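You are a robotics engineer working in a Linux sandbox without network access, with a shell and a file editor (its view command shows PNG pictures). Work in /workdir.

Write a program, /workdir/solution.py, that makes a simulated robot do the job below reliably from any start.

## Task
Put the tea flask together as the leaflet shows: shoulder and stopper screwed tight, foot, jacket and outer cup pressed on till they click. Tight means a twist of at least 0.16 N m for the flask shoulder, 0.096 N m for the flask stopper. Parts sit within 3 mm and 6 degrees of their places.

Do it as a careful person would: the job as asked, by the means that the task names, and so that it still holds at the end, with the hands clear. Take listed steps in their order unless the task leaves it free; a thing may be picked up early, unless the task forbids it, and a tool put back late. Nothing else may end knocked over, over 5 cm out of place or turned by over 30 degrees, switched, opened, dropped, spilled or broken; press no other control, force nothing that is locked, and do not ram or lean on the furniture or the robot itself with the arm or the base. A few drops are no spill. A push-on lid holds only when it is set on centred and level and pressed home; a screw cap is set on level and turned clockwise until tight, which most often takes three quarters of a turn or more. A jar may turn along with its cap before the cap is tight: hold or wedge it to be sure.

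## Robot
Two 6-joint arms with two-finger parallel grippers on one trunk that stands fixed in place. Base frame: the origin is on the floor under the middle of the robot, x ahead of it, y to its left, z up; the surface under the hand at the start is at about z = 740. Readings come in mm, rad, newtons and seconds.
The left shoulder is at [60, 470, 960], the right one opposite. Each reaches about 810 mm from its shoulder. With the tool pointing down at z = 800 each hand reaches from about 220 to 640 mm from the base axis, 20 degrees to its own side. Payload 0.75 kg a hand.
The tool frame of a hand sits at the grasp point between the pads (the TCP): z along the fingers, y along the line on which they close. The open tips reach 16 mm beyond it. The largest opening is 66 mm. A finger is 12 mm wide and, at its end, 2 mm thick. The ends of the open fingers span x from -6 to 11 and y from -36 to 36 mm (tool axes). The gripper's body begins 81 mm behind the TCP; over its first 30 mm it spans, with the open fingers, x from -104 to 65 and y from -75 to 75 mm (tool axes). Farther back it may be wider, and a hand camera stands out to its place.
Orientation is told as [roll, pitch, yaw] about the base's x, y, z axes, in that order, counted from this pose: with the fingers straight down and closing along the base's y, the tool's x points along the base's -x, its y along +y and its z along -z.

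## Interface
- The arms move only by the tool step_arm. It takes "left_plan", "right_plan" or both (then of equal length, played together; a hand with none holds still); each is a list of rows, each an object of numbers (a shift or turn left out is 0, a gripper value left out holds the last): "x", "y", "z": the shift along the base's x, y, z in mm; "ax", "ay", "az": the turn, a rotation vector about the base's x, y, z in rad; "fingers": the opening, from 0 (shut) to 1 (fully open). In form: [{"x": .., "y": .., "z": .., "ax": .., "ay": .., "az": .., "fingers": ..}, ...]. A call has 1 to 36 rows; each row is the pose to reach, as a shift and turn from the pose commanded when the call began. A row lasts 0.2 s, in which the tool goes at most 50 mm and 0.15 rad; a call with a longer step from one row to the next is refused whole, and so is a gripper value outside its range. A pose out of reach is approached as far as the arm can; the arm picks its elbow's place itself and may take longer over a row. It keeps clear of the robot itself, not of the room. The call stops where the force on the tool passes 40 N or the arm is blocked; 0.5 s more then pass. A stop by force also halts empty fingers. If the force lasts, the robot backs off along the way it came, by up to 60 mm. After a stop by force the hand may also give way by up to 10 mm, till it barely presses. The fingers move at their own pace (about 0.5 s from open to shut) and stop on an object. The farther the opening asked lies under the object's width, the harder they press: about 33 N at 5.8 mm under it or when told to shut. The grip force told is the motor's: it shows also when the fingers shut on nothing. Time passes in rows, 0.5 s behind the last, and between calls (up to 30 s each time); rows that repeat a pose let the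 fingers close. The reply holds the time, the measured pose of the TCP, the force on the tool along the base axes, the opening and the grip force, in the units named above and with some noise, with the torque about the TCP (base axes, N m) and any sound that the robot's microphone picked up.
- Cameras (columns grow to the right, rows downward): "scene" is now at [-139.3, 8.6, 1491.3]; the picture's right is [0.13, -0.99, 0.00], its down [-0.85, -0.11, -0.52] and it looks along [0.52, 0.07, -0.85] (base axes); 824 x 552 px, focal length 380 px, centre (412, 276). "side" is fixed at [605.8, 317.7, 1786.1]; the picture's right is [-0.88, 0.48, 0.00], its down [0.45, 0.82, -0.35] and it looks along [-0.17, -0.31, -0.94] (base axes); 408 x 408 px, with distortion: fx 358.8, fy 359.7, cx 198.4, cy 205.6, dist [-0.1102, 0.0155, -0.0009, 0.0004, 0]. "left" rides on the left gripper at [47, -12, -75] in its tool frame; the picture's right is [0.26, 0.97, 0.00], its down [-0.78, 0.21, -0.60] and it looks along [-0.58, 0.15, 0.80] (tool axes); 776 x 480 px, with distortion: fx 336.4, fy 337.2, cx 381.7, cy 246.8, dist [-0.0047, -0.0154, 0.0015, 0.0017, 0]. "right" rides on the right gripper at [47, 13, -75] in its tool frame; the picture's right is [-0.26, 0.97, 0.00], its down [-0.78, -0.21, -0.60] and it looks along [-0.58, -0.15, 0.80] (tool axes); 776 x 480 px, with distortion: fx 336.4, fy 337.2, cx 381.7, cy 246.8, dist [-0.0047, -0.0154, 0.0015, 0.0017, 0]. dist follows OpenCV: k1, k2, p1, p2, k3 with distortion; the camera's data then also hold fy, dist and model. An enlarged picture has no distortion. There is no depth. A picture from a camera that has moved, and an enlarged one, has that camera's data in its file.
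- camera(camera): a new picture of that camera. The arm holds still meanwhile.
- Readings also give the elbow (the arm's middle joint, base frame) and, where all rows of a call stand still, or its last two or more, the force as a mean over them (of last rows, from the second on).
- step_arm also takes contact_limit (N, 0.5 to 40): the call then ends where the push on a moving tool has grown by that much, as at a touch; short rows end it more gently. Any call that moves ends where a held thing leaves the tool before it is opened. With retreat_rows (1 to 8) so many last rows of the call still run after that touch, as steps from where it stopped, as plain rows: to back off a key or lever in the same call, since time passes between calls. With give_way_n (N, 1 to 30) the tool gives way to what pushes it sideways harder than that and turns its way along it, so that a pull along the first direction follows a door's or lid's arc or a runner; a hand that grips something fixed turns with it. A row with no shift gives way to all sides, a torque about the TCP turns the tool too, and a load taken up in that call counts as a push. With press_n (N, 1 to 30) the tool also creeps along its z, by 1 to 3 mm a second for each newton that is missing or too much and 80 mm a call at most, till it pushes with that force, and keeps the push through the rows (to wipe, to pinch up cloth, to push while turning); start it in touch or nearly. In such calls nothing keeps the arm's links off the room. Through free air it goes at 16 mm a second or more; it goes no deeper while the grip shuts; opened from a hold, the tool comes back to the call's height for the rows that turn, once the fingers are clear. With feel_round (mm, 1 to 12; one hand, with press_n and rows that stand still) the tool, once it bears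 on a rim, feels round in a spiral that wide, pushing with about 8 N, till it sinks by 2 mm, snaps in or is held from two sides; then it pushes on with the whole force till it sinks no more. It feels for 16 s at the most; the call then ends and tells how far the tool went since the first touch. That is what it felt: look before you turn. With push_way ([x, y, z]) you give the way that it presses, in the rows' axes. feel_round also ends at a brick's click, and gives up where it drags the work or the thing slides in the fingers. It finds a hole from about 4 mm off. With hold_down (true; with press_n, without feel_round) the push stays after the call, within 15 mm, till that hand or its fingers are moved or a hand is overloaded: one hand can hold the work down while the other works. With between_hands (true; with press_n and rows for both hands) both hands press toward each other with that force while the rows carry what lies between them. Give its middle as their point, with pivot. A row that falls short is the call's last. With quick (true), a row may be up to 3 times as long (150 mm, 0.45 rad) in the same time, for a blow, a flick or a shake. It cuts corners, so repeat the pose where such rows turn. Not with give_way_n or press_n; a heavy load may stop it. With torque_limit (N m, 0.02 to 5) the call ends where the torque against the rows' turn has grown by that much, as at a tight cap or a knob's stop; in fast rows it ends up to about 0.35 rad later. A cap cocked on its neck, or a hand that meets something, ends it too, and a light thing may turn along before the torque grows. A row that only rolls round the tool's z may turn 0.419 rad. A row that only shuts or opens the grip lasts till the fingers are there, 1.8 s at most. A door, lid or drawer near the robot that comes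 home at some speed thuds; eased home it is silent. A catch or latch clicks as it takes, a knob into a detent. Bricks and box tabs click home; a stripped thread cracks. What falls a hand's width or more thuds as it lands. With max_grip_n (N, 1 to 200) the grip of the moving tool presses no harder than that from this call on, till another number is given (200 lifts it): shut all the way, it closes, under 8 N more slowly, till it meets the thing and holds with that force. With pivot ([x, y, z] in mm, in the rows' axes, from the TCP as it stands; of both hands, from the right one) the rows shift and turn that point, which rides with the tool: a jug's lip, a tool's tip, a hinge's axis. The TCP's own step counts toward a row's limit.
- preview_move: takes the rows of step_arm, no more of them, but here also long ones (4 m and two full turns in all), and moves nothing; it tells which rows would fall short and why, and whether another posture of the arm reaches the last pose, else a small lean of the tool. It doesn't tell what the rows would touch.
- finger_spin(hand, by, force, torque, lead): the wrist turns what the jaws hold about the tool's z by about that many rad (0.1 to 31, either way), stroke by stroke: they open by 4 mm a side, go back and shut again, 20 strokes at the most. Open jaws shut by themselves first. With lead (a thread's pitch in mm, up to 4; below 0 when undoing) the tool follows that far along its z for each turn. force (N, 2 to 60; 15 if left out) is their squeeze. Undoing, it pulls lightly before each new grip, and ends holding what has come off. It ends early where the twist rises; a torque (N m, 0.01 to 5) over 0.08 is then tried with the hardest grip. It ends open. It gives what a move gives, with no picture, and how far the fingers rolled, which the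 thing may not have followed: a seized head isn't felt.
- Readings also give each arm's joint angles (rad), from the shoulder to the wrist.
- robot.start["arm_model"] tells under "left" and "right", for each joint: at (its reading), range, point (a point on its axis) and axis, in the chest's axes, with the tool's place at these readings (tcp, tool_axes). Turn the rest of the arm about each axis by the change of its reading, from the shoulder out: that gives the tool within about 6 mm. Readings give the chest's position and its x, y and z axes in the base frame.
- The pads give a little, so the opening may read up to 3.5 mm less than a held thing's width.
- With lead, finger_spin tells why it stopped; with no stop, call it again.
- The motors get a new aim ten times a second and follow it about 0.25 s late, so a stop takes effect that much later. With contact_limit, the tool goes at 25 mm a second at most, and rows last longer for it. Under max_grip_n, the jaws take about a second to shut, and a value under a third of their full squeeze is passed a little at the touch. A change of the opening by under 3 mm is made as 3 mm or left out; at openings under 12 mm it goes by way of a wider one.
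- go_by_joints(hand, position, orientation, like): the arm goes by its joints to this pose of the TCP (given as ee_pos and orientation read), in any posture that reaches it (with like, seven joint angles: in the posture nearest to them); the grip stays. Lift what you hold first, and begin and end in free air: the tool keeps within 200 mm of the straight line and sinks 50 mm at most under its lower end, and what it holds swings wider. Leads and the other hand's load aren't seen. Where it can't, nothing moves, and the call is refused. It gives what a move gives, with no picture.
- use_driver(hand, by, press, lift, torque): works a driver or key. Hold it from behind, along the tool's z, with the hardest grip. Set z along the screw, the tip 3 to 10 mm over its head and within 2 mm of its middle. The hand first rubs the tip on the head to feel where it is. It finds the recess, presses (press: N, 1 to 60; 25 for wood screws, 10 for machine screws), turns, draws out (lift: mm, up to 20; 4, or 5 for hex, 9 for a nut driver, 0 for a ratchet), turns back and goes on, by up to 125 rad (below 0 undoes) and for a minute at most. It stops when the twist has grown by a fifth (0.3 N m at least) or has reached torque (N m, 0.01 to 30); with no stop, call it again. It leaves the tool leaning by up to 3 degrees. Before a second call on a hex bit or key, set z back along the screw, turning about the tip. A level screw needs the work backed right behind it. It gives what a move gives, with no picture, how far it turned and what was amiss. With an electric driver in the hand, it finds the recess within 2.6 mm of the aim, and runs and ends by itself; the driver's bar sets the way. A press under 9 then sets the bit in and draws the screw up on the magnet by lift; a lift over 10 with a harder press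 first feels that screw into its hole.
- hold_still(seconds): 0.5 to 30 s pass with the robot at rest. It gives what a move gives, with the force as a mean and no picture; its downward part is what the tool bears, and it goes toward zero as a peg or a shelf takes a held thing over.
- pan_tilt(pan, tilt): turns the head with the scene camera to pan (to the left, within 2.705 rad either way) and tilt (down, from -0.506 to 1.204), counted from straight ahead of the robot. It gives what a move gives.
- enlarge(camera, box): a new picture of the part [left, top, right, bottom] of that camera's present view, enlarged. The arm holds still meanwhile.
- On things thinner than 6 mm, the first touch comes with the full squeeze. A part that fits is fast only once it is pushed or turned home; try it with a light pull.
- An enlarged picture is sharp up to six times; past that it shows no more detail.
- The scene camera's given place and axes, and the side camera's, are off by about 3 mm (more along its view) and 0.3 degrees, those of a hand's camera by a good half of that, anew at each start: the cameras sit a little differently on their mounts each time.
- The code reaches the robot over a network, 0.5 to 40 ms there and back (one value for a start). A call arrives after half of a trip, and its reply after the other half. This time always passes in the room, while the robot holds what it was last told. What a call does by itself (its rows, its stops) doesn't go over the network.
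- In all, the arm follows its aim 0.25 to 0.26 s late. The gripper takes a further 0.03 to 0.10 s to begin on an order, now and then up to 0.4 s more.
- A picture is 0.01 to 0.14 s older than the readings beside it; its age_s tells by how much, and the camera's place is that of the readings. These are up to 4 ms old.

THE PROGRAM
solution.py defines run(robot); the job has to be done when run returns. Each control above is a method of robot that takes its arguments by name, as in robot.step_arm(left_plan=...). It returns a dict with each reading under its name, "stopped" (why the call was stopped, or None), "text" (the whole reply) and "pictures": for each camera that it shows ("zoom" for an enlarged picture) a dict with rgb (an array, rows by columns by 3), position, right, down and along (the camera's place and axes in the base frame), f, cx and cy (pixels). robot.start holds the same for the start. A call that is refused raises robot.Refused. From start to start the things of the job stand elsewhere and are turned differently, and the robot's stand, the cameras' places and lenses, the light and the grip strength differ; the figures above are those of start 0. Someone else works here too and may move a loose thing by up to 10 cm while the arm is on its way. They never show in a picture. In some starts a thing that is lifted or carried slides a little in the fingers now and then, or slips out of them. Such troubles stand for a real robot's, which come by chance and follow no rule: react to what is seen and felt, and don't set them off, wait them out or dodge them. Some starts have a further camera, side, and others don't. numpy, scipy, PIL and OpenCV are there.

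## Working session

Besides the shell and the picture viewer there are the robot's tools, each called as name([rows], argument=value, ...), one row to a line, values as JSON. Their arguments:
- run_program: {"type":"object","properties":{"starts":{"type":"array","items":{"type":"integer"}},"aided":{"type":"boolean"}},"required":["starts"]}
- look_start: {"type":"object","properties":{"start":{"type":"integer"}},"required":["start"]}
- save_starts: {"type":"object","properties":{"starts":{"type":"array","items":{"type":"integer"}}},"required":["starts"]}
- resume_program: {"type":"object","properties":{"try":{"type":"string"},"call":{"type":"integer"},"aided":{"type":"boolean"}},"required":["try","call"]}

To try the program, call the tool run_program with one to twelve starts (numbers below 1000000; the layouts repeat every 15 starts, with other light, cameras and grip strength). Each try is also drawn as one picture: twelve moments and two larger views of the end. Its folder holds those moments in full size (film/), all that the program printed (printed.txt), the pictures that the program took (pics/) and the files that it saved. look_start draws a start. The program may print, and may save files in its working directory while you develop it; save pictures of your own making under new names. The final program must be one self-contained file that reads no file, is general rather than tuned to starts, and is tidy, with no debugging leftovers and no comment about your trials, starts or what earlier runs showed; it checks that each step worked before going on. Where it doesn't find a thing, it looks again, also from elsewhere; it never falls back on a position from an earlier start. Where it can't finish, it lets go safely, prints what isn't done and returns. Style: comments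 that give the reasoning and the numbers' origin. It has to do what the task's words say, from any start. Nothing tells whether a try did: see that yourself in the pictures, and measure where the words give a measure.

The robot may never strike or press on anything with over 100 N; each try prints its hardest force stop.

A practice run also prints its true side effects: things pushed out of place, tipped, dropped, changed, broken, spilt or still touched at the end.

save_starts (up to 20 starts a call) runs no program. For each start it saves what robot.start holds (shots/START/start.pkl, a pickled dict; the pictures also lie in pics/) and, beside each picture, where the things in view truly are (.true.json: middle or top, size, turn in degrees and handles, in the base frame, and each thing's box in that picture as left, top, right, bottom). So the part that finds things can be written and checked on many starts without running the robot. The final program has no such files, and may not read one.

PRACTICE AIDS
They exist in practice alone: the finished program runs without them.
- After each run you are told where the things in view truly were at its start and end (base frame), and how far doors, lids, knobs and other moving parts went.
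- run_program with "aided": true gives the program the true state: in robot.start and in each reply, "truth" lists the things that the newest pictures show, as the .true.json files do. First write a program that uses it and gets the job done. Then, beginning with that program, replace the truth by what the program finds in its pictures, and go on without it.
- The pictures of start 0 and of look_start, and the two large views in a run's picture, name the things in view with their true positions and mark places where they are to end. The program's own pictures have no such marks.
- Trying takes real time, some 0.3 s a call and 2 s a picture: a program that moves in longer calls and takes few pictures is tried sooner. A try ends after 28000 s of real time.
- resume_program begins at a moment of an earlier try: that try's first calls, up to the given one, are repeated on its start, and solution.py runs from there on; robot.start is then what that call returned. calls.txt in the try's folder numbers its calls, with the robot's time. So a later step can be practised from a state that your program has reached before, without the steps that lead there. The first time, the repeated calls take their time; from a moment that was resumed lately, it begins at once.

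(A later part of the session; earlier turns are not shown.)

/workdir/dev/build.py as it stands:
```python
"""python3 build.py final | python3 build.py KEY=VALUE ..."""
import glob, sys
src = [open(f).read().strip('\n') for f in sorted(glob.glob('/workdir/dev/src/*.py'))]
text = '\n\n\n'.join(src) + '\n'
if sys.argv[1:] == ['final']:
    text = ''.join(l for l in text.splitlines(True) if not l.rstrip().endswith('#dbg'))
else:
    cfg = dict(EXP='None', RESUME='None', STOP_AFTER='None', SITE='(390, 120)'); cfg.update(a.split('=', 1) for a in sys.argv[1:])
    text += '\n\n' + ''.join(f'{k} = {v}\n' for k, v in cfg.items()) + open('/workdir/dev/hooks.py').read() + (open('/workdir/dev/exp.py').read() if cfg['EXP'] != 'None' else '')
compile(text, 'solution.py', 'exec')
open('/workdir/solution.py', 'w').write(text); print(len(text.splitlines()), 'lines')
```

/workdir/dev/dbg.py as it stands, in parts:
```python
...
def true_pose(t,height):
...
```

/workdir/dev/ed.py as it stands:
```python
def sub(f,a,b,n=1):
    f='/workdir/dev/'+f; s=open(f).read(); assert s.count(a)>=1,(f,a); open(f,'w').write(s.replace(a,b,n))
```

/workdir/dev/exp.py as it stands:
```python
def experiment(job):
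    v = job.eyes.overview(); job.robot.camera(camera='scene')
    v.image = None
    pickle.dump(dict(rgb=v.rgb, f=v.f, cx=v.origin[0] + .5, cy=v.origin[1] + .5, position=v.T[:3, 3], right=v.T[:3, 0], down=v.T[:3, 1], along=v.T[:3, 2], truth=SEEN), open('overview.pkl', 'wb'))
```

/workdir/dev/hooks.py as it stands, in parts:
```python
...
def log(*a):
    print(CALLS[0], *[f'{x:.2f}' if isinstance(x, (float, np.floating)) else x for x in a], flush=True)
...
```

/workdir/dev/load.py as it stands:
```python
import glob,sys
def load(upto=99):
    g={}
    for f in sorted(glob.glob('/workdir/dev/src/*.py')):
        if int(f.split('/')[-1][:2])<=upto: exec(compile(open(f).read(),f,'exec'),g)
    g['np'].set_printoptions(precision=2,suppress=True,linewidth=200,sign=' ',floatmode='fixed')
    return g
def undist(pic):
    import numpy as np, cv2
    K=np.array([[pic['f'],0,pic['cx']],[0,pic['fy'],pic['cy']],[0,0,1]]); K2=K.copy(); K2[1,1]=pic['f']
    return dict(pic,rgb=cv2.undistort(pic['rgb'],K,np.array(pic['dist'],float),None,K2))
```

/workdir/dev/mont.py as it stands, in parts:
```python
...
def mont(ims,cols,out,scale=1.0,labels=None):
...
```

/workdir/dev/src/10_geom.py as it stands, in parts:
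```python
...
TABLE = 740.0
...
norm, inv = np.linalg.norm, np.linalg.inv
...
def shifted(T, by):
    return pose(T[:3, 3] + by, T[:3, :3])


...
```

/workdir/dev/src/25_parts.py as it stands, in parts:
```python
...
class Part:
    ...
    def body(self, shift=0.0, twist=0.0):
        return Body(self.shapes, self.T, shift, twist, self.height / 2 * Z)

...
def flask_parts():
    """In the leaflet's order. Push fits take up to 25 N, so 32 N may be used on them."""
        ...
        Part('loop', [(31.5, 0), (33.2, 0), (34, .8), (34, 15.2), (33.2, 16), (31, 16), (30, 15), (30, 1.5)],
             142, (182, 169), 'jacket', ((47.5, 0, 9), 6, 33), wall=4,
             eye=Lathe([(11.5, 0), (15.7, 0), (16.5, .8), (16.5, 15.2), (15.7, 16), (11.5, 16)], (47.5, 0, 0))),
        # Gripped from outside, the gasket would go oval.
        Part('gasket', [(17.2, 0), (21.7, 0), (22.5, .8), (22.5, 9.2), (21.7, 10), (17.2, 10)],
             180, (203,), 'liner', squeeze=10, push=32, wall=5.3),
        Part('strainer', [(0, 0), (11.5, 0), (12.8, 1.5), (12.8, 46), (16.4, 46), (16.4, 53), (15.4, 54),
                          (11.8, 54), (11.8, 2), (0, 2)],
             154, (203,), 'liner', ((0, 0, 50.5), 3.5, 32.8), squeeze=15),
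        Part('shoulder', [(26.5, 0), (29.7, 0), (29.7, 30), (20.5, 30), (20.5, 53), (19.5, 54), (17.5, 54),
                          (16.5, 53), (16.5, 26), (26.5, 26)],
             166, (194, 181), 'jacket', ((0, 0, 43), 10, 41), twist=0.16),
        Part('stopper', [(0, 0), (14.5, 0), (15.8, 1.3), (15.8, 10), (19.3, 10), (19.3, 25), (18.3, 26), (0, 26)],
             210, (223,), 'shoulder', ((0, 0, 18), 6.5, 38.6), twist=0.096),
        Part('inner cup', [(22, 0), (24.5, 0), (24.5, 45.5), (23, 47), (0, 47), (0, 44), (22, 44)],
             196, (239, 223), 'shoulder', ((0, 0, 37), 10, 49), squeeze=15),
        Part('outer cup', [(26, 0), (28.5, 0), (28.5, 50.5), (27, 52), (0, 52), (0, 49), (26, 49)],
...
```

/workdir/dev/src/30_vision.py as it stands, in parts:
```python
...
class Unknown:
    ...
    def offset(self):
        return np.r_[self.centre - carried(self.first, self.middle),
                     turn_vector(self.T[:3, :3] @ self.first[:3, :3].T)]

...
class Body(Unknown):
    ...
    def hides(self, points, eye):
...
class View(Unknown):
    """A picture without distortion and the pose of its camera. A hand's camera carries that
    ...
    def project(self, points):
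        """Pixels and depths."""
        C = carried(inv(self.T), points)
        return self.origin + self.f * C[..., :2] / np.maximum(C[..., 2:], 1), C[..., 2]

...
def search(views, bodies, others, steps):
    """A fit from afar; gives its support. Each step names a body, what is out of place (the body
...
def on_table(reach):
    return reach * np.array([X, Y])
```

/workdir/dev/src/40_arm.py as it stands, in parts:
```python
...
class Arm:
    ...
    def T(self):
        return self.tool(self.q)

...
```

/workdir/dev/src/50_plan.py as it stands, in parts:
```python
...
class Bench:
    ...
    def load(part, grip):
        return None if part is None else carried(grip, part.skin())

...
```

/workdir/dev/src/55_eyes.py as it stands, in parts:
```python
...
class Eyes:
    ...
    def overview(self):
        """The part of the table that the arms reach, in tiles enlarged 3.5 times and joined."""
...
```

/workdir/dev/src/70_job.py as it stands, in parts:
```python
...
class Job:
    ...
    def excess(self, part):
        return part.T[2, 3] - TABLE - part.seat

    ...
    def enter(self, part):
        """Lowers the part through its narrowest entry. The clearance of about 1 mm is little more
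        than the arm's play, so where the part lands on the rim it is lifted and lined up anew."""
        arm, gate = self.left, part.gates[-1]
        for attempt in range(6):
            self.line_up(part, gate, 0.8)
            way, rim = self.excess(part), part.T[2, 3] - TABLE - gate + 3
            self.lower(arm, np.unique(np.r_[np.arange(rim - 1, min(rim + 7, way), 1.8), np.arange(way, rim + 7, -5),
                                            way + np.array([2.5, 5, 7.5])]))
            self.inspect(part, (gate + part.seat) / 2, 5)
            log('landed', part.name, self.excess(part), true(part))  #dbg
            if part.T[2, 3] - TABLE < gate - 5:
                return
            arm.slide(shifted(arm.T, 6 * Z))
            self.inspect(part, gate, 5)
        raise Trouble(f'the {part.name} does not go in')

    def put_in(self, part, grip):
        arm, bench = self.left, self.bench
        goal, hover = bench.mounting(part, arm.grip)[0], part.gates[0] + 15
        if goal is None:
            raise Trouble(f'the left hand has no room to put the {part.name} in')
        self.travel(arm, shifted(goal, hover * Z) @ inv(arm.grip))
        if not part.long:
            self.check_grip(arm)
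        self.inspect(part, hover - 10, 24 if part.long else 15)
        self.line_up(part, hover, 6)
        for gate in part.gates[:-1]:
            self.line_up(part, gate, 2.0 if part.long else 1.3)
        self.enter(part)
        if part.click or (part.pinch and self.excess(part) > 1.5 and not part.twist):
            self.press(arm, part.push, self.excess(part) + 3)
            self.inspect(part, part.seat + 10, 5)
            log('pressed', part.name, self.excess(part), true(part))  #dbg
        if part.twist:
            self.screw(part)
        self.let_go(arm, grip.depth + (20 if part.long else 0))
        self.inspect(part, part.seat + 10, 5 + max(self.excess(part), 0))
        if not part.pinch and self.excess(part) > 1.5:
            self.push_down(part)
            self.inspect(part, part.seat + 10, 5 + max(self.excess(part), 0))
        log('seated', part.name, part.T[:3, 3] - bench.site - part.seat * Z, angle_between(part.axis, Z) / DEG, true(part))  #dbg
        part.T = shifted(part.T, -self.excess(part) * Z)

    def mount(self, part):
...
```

```bash
cd /workdir/dev && python3 - <<'E'
from ed import sub
sub('src/25_parts.py',"154, (203,), 'liner'","155, (203,), 'liner'")
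sub('src/70_job.py',"            if part.T[2, 3] - TABLE < gate - 5:\n","            if part.T[2, 3] - TABLE < gate - 5 or part.twist or 'cup' in part.name:\n")
sub('src/70_job.py',"""        part.T = shifted(part.T, -self.excess(part) * Z)
""","""        if part.twist:  #dbg
            delta = self.excess(part)  #dbg
            for p in bench.parts[bench.parts.index(part):]:  #dbg
                if part.name == 'shoulder' or p is part:  #dbg
                    p.seat += delta  #dbg
                    p.gates = tuple(g + delta for g in p.gates)  #dbg
        part.T = shifted(part.T, -self.excess(part) * Z)
""")
E
cat ed.py; python3 build.py
```

```text
def sub(f,a,b,n=1):
    f='/workdir/dev/'+f; s=open(f).read(); assert s.count(a)>=1,(f,a); open(f,'w').write(s.replace(a,b,n))
1607 lines
```

run_program(starts=[0], aided=true)

```text
start 0: the program crashed; ended at 126 s after 95 calls; force stops 0; side effects: none; picture: runs/023_start0/film.png
truly, at the start (base frame, mm): flask boot middle [537.0, 70.0, 746.0], turned 22.0 degrees; liner cushion middle [631.0, 151.0, 752.0], turned -52.0 degrees; steel liner middle [375.0, 269.0, 764.0], turned -146.0 degrees; carry loop middle [457.0, -291.0, 748.0], turned 63.0 degrees; neck gasket middle [393.0, -18.0, 745.0], turned 147.0 degrees; tea strainer middle [522.0, -10.0, 767.0], turned -5.0 degrees; inner cup middle [449.0, -174.0, 764.0], turned 50.0 degrees; flask foot middle [537.0, 203.0, 755.0], turned -169.0 degrees; flask jacket middle [277.0, 268.0, 772.0], turned 101.0 degrees; flask shoulder middle [291.0, -50.0, 767.0], turned 9.0 degrees; flask stopper middle [609.0, -89.0, 753.0], turned -34.0 degrees; outer cup middle [377.0, 471.0, 766.0], turned -74.0 degrees; liner block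 middle [610.0, 290.0, 752.0], turned -90.0 degrees
truly, at the end (base frame, mm): flask boot middle [390.0, 132.0, 746.0], turned 13.0 degrees; liner cushion middle [631.0, 151.0, 752.0], turned -52.0 degrees; steel liner middle [455.0, 372.0, 764.0], turned -84.0 degrees; carry loop middle [457.0, -291.0, 748.0], turned 63.0 degrees; neck gasket middle [393.0, -18.0, 745.0], turned 147.0 degrees; tea strainer middle [522.0, -10.0, 767.0], turned -5.0 degrees; inner cup middle [449.0, -174.0, 764.0], turned 50.0 degrees; flask foot middle [496.0, 285.0, 755.0], turned -165.0 degrees; flask jacket middle [277.0, 268.0, 772.0], turned 101.0 degrees; flask shoulder middle [291.0, -50.0, 767.0], turned 9.0 degrees; flask stopper middle [609.0, -89.0, 753.0], turned -34.0 degrees; outer cup middle [377.0, 471.0, 766.0], turned -74.0 degrees; liner block middle [610.0, 290.0, 752.0], turned -90.0 degrees; flask leaflet middle [793.0, -64.0, 873.0], turned -91.0 degrees; small mug box middle [880.0, 460.0, 840.0], turned -90.0 degrees
9   lower 12.00 [-0.65 -0.26 -0.55] [ 1.35 -0.09  1.45]
50   lower 14.50 [-0.65 -0.36  0.14] [0.30 0.27 3.37]
51   lower 17.00 [-0.13 -0.46  2.11] [-1.65  1.10  8.20]
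56 locate liner [1.09 4.48] 0.84
56 ferry boot left lean 0.00 [532.65  74.65 746.50] -> [390.00 120.00 740.00]
60 sight left boot [-0.90 -2.04  0.37] [ 1.36 -1.29 -0.17] support 0.96
60   miss 40.00 [0.40 0.18 3.59] 1.59
60   miss 11.00 [  0.40   0.18 -25.41] 1.59
64 sight left boot [0.42 0.17 0.38] [0.35 0.09 0.06] support 0.94
64   miss 11.00 [ 0.82 -0.29 -0.33] 0.16
64   miss 0 [  0.82  -0.29 -11.33] 0.16
70 sight left boot [ 0.26 -0.10  0.10] [0.26 0.14 0.04] support 0.94
70   miss 0 [ 0.49  0.55 -2.35] 0.27
72 sight left boot [-0.04  0.07  0.30] [ 0.16  0.06 -0.00] support 0.95
72   miss 0 [ 0.22  0.10 -0.16] 0.17
73 gripped boot 3.00 4.50
75 held boot [ 0.29 -0.72 -2.14] [-5.84 -3.03 -0.02] 0.54 3.00 TRUE [538.0, 68.0, 786.0] size [69.0, 69.0, 13.0] tilt 1 yaw 21.0 z [779.0, 793.0]
78   lower 2.00 [-0.68  0.80 -0.04] [-2.58  2.14  1.84]
79   lower 4.50 [-0.70  0.52  0.94] [-0.61  0.64  2.16]
80   lower 7.00 [-0.69  0.71  0.71] [-0.43  0.06  2.32]
81   lower 9.50 [-0.71  0.32  1.08] [-0.51  0.16  1.81]
82   lower 12.00 [-0.42  0.32  0.56] [-0.85  0.47  2.37]
83   lower 14.50 [-0.44  0.25  0.83] [-1.15  1.30  2.90]
84   lower 17.00 [-0.52  0.33  1.41] [-0.77  1.27  3.33]
85   lower 19.50 [-0.63  0.34  0.97] [-1.02  1.43  3.46]
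86   lower 22.00 [-0.54  0.35  2.05] [-1.63  1.53  3.53]
87   lower 24.50 [-0.34  0.16  4.35] [-2.40  2.24  7.82]
92 locate boot [-5.77 16.93] 0.83
92 ==== checkpoint foot sim 116.5 real 115 cpu 7
95 sight left foot [11.54 -2.65  7.25] [-4.17 -4.67  0.00] support 0.16
Traceback (most recent call last):
  File "solution.py", line 1536, in run
    job.mount(part)
    ~~~~~~~~~^^^^^^
  File "solution.py", line 1513, in mount
    self.take(self.left, part, grip)
    ~~~~~~~~~^^^^^^^^^^^^^^^^^^^^^^^
  File "solution.py", line 1225, in take
    self.close_in(arm, part, grip)
    ~~~~~~~~~~~~~^^^^^^^^^^^^^^^^^
  File "solution.py", line 1210, in close_in
    self.sight(arm, part, 28)
    ~~~~~~~~~~^^^^^^^^^^^^^^^
  File "solution.py", line 1203, in sight
    raise Trouble(f'the {part.name} is not where it was')
<run_path>.Trouble: the foot is not where it was
```

```bash
cd /workdir/dev && cat mont.py && python3 - <<'E'
import pickle,cv2,numpy as np
from mont import mont
ims=[];names=[]
for n in (1,2,3,4,5,6,8,10):
    d=pickle.load(open(f'/workdir/runs/022_start{n}/overview.pkl','rb')); print(n,d['rgb'].shape,round(d['f']),len(d['truth']))
    ims.append(d['rgb']); names.append(str(n))
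H=max(i.shape[0] for i in ims);W=max(i.shape[1] for i in ims)
ims=[np.pad(i,((0,H-i.shape[0]),(0,W-i.shape[1]),(0,0))) for i in ims]
mont(ims,2,'a',900/W,names)
E
```

```text
import numpy as np, cv2
from PIL import Image
def bright(a,g=0.7):
    return np.clip((a/255.)**g*270,0,255).astype('uint8')
def mont(ims,cols,out,scale=1.0,labels=None):
    ims=[cv2.resize(np.ascontiguousarray(i),None,fx=scale,fy=scale,interpolation=cv2.INTER_AREA) if scale!=1 else i for i in ims]
    h=max(i.shape[0] for i in ims); w=max(i.shape[1] for i in ims)
    W=np.zeros((h*((len(ims)+cols-1)//cols),w*cols,3),'uint8')
    for k,i in enumerate(ims):
        y,x=(k//cols)*h,(k%cols)*w; W[y:y+i.shape[0],x:x+i.shape[1]]=i
        if labels: cv2.putText(W,str(labels[k]),(x+3,y+14),0,.45,(255,255,0),1)
    Image.fromarray(W).save('/workdir/pics/'+out+'.png')
1 (1043, 2136, 3) 1378 13
2 (935, 1950, 3) 1256 13
3 (943, 1859, 3) 1201 13
4 (951, 1957, 3) 1262 13
5 (1138, 2315, 3) 1499 12
6 (1064, 2086, 3) 1354 13
8 (1044, 2180, 3) 1408 13
10 (989, 2028, 3) 1308 13
```

View /workdir/pics/a.png

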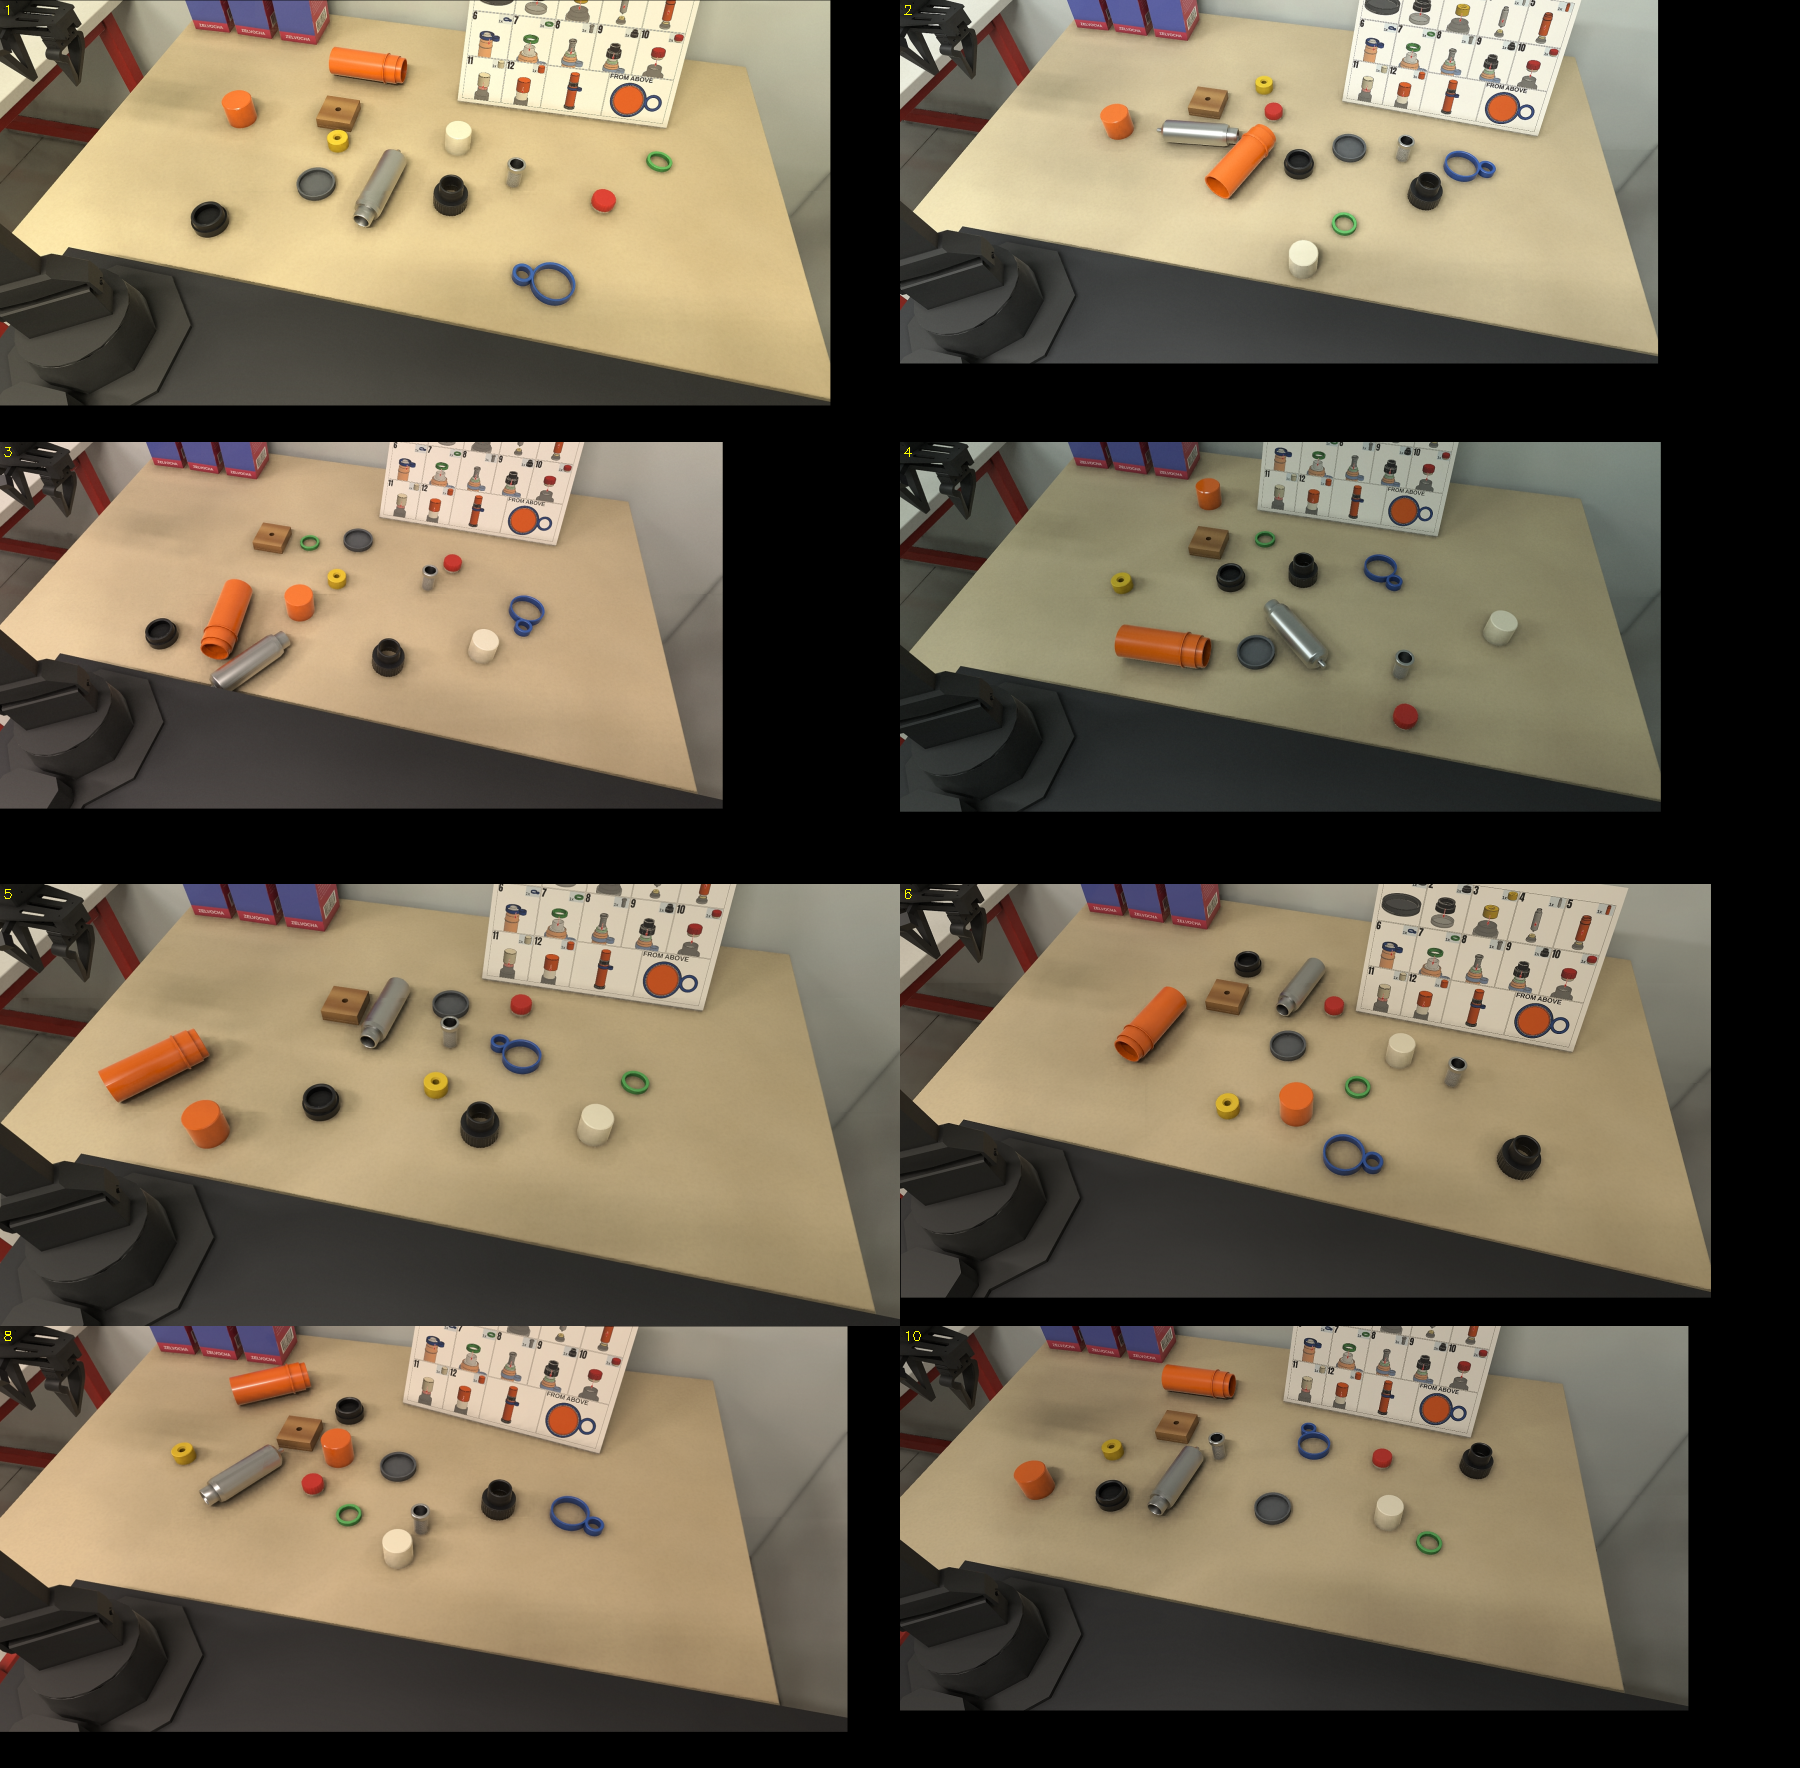

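```bash
cd /workdir/dev && cat > src/60_survey.py <<'E'
# ------------------------------------------------------------------ survey

CELL = 2.0


def disc(diameter):
    return cv2.getStructuringElement(cv2.MORPH_ELLIPSE, (int(diameter / CELL) | 1,) * 2)


def opened(mask, diameter):
    """The mask without what is narrower than that."""
    return cv2.morphologyEx(mask.astype('u1'), cv2.MORPH_OPEN, disc(diameter)) > 0


def widened(mask, by):
    return cv2.dilate(mask.astype('u1'), disc(2 * by)) > 0


class Ground:
    """A picture redrawn on the table's plane. Its colours are taken relative to the table's,
    which takes out the light and the camera's cast: as brightness, red and blue, in logs."""

    def __init__(self, view):
        self.view, self.eye = view, view.T[:3, 3]
        x, y = np.meshgrid(np.arange(140, 1000, CELL), np.arange(-520, 820, CELL), indexing='ij')
        self.points = np.stack([x, y, np.full_like(x, TABLE)], -1)
        pixels, depths = view.project(self.points)
        self.seen = (depths > 1) & ((pixels > 1) & (pixels < view.size - 2)).all(2)
        logs = np.log(cv2.remap(cv2.blur(view.rgb, (3, 3)), pixels.astype('f4'), None, cv2.INTER_LINEAR) + 15.0)
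        logs = logs @ np.array([[1 / 3, 1, 0], [1 / 3, -1, -1], [1 / 3, 0, 1]])
        # The table fills most of the area; its colour changes smoothly across it.
        terms = np.stack([(x / 500) ** i * (y / 500) ** j for i in range(3) for j in range(3 - i)], -1)
        inside = self.seen & (x > 250) & (x < 700) & (y > -400) & (y < 650)
        self.colours = logs - np.median(logs[inside], 0)
        for _ in range(3):
            plain = inside & (norm(self.colours / [0.2, 0.06, 0.06], axis=2) < 1)
            self.colours = logs - terms @ np.linalg.lstsq(terms[plain], logs[plain], None)[0]

    def shape_of(self, body):
        """The cells that the body covers."""
        ahead = self.points - self.eye
        near = norm(np.cross(ahead, body.centre - self.eye), axis=2) < 105 * norm(ahead, axis=2)
        near[near] = body.hides(self.points[near] - Z, self.eye)
        return near
E
cat > sv.py <<'E'
from off import *
def overviews():
    for f in sorted(glob.glob('/workdir/runs/*/overview*.pkl'),key=lambda f:int(re.search(r'start(\d+)',f)[1])):
        d=pickle.load(open(f,'rb')); yield re.search(r'start(\d+)',f)[1],View(d),d['truth']
E
cat > t11.py <<'E'
from sv import *
from mont import mont
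import collections
st=collections.defaultdict(list); ims=[]
for n,v,tr in overviews():
    g=Ground(v); ims.append(np.clip(128+g.colours*[100,300,300],0,255).astype('u1')[::-1,::-1])
    for p in flask_parts():
        if dbg.TRUE[p.name] not in tr: continue
        p.T=dbg.true_pose(tr[dbg.TRUE[p.name]],p.height); b=p.body((10,10,0),(0,0,.1))
        s=search([v],[b],[],[(b,b,on_table(15))]); m=cv2.erode(g.shape_of(b).astype('u1'),np.ones((3,3)))>0
        c=g.colours[m]; st[p.name].append(np.r_[np.median(c,0),np.percentile(c,85,0)-np.percentile(c,15,0),s,m.sum()*4,b.offset()[:2]])
    for name,pt in (('block',np.array(tr['liner block']['centre'])+[12,12,0]),):
        u=np.abs(g.points[...,:2]-pt[:2]).max(2)<22; c=g.colours[u]; st[name].append(np.r_[np.median(c,0),np.percentile(c,85,0)-np.percentile(c,15,0),0,0,0,0])
for k,a in st.items():
    a=np.array(a); print(f'{k:10}','med',np.median(a[:,:3],0),'lo',a[:,:3].min(0),'hi',a[:,:3].max(0),'spread',np.median(a[:,3:6],0),'sup',a[:,6].min().round(2),np.median(a[:,6]).round(2))
mont(ims[:6],3,'a',0.95)
E
python3 t11.py
```

```text
Traceback (most recent call last):
  File "/workdir/dev/t11.py", line 12, in <module>
    for name,pt in (('block',np.array(tr['liner block']['centre'])+[12,12,0]),):
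                                      ~~^^^^^^^^^^^^^^^
KeyError: 'liner block'
```

View /workdir/pics/a.png

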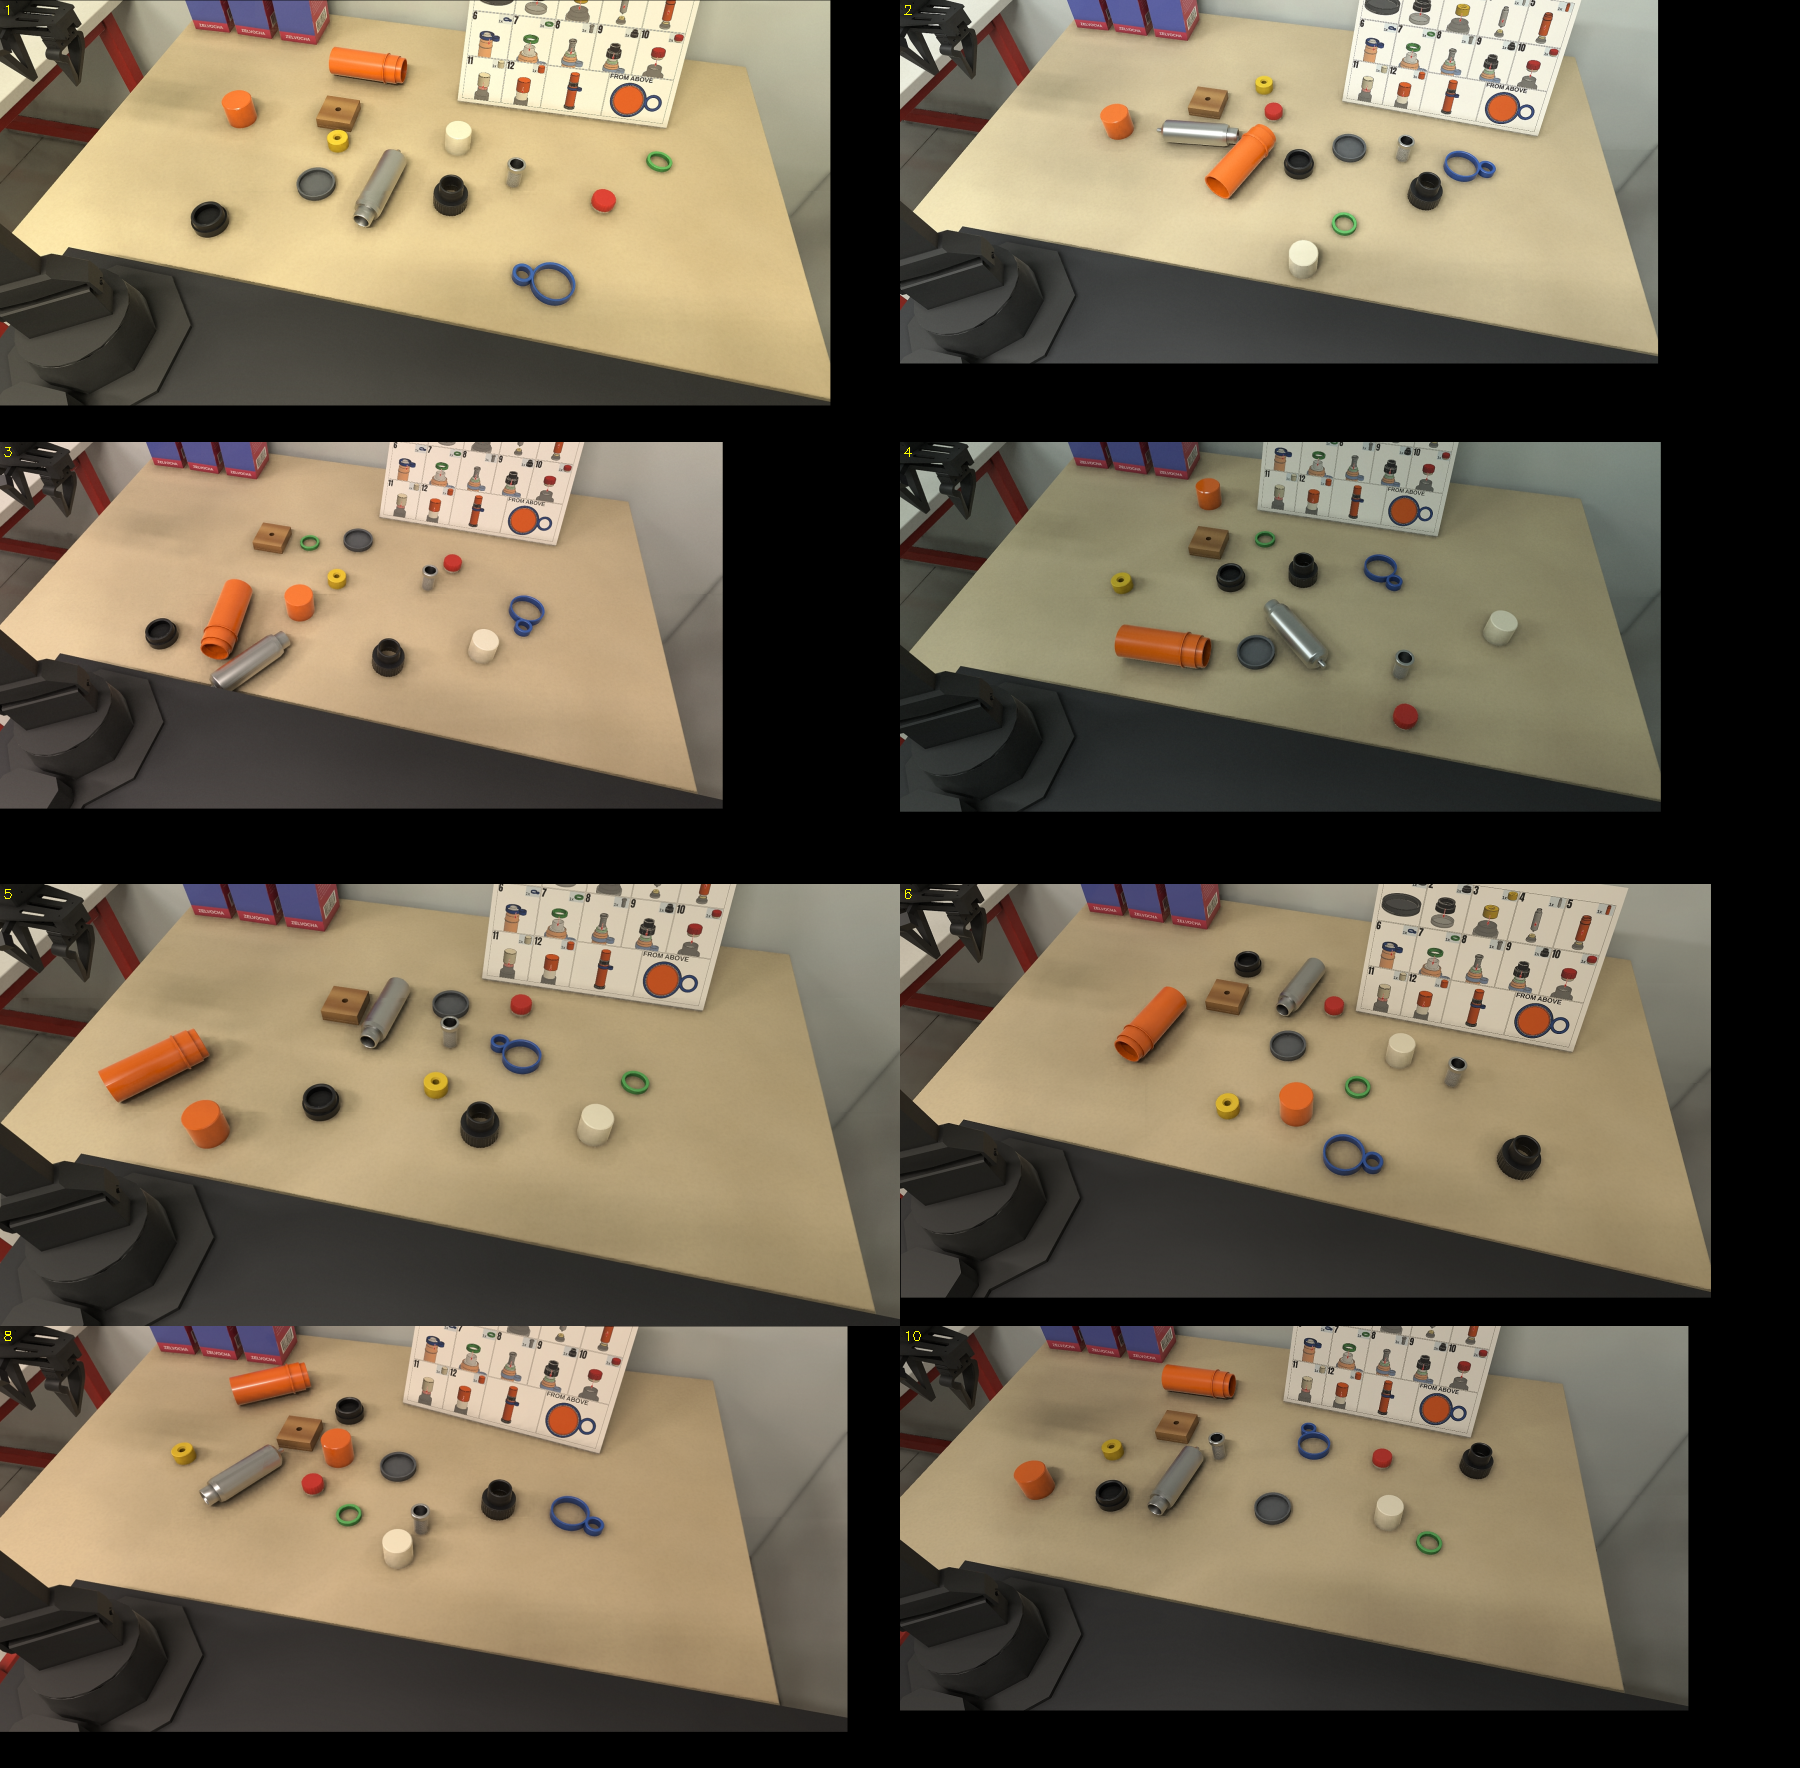

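```bash
cd /workdir/dev && sed -i "s/    for name,pt in ((\(.*\),):/    for name,pt in ((\1,) if 'liner block' in tr else ():/" t11.py && python3 t11.py
```

```text
boot       med [-0.56 -0.11  0.22] lo [-0.61 -0.12  0.20] hi [-0.54 -0.10  0.23] spread [ 0.35  0.02  0.02] sup 0.9 0.94
foot       med [-1.31 -0.07  0.19] lo [-1.35 -0.08  0.17] hi [-1.25 -0.07  0.20] spread [ 0.60  0.09  0.14] sup 0.94 0.96
cushion    med [-0.23  0.07 -0.88] lo [-0.30  0.04 -0.91] hi [-0.16  0.08 -0.87] spread [ 0.43  0.05  0.11] sup 0.98 1.0
liner      med [-0.21 -0.08  0.16] lo [-0.25 -0.09  0.15] hi [-0.15 -0.07  0.17] spread [ 0.26  0.08  0.10] sup 0.78 0.92
jacket     med [-0.36  0.57 -0.49] lo [-0.48  0.04 -0.55] hi [-0.24  0.59 -0.03] spread [ 0.37  0.12  0.36] sup 0.32 0.95
loop       med [-0.70 -0.34  0.65] lo [-0.71 -0.36  0.64] hi [-0.68 -0.32  0.66] spread [ 0.39  0.13  0.09] sup 0.98 0.99
gasket     med [-0.38 -0.62 -0.32] lo [-0.51 -0.63 -0.33] hi [-0.31 -0.61 -0.31] spread [ 0.48  0.04  0.06] sup 0.99 1.0
strainer   med [-0.31 -0.05  0.13] lo [-0.46 -0.09  0.11] hi [-0.30 -0.04  0.16] spread [ 1.21  0.07  0.11] sup 0.81 0.85
shoulder   med [-1.25 -0.05  0.14] lo [-1.26 -0.05  0.12] hi [-1.25 -0.04  0.16] spread [ 0.56  0.07  0.13] sup 0.9 0.93
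stopper    med [-0.58  0.91  0.10] lo [-0.61  0.90  0.08] hi [-0.55  0.94  0.11] spread [ 0.19  0.04  0.08] sup 0.89 0.97
inner cup  med [ 0.26 -0.05  0.08] lo [ 0.18 -0.09  0.08] hi [ 0.30 -0.04  0.10] spread [ 0.29  0.04  0.06] sup 0.88 0.92
outer cup  med [-0.38  0.55 -0.45] lo [-0.44  0.49 -0.49] hi [-0.30  0.57 -0.43] spread [ 0.33  0.06  0.13] sup 0.88 0.95
block      med [-0.38  0.18 -0.17] lo [-0.42  0.18 -0.21] hi [-0.34  0.19 -0.17] spread [ 0.18  0.05  0.03] sup 0.0 0.0
```

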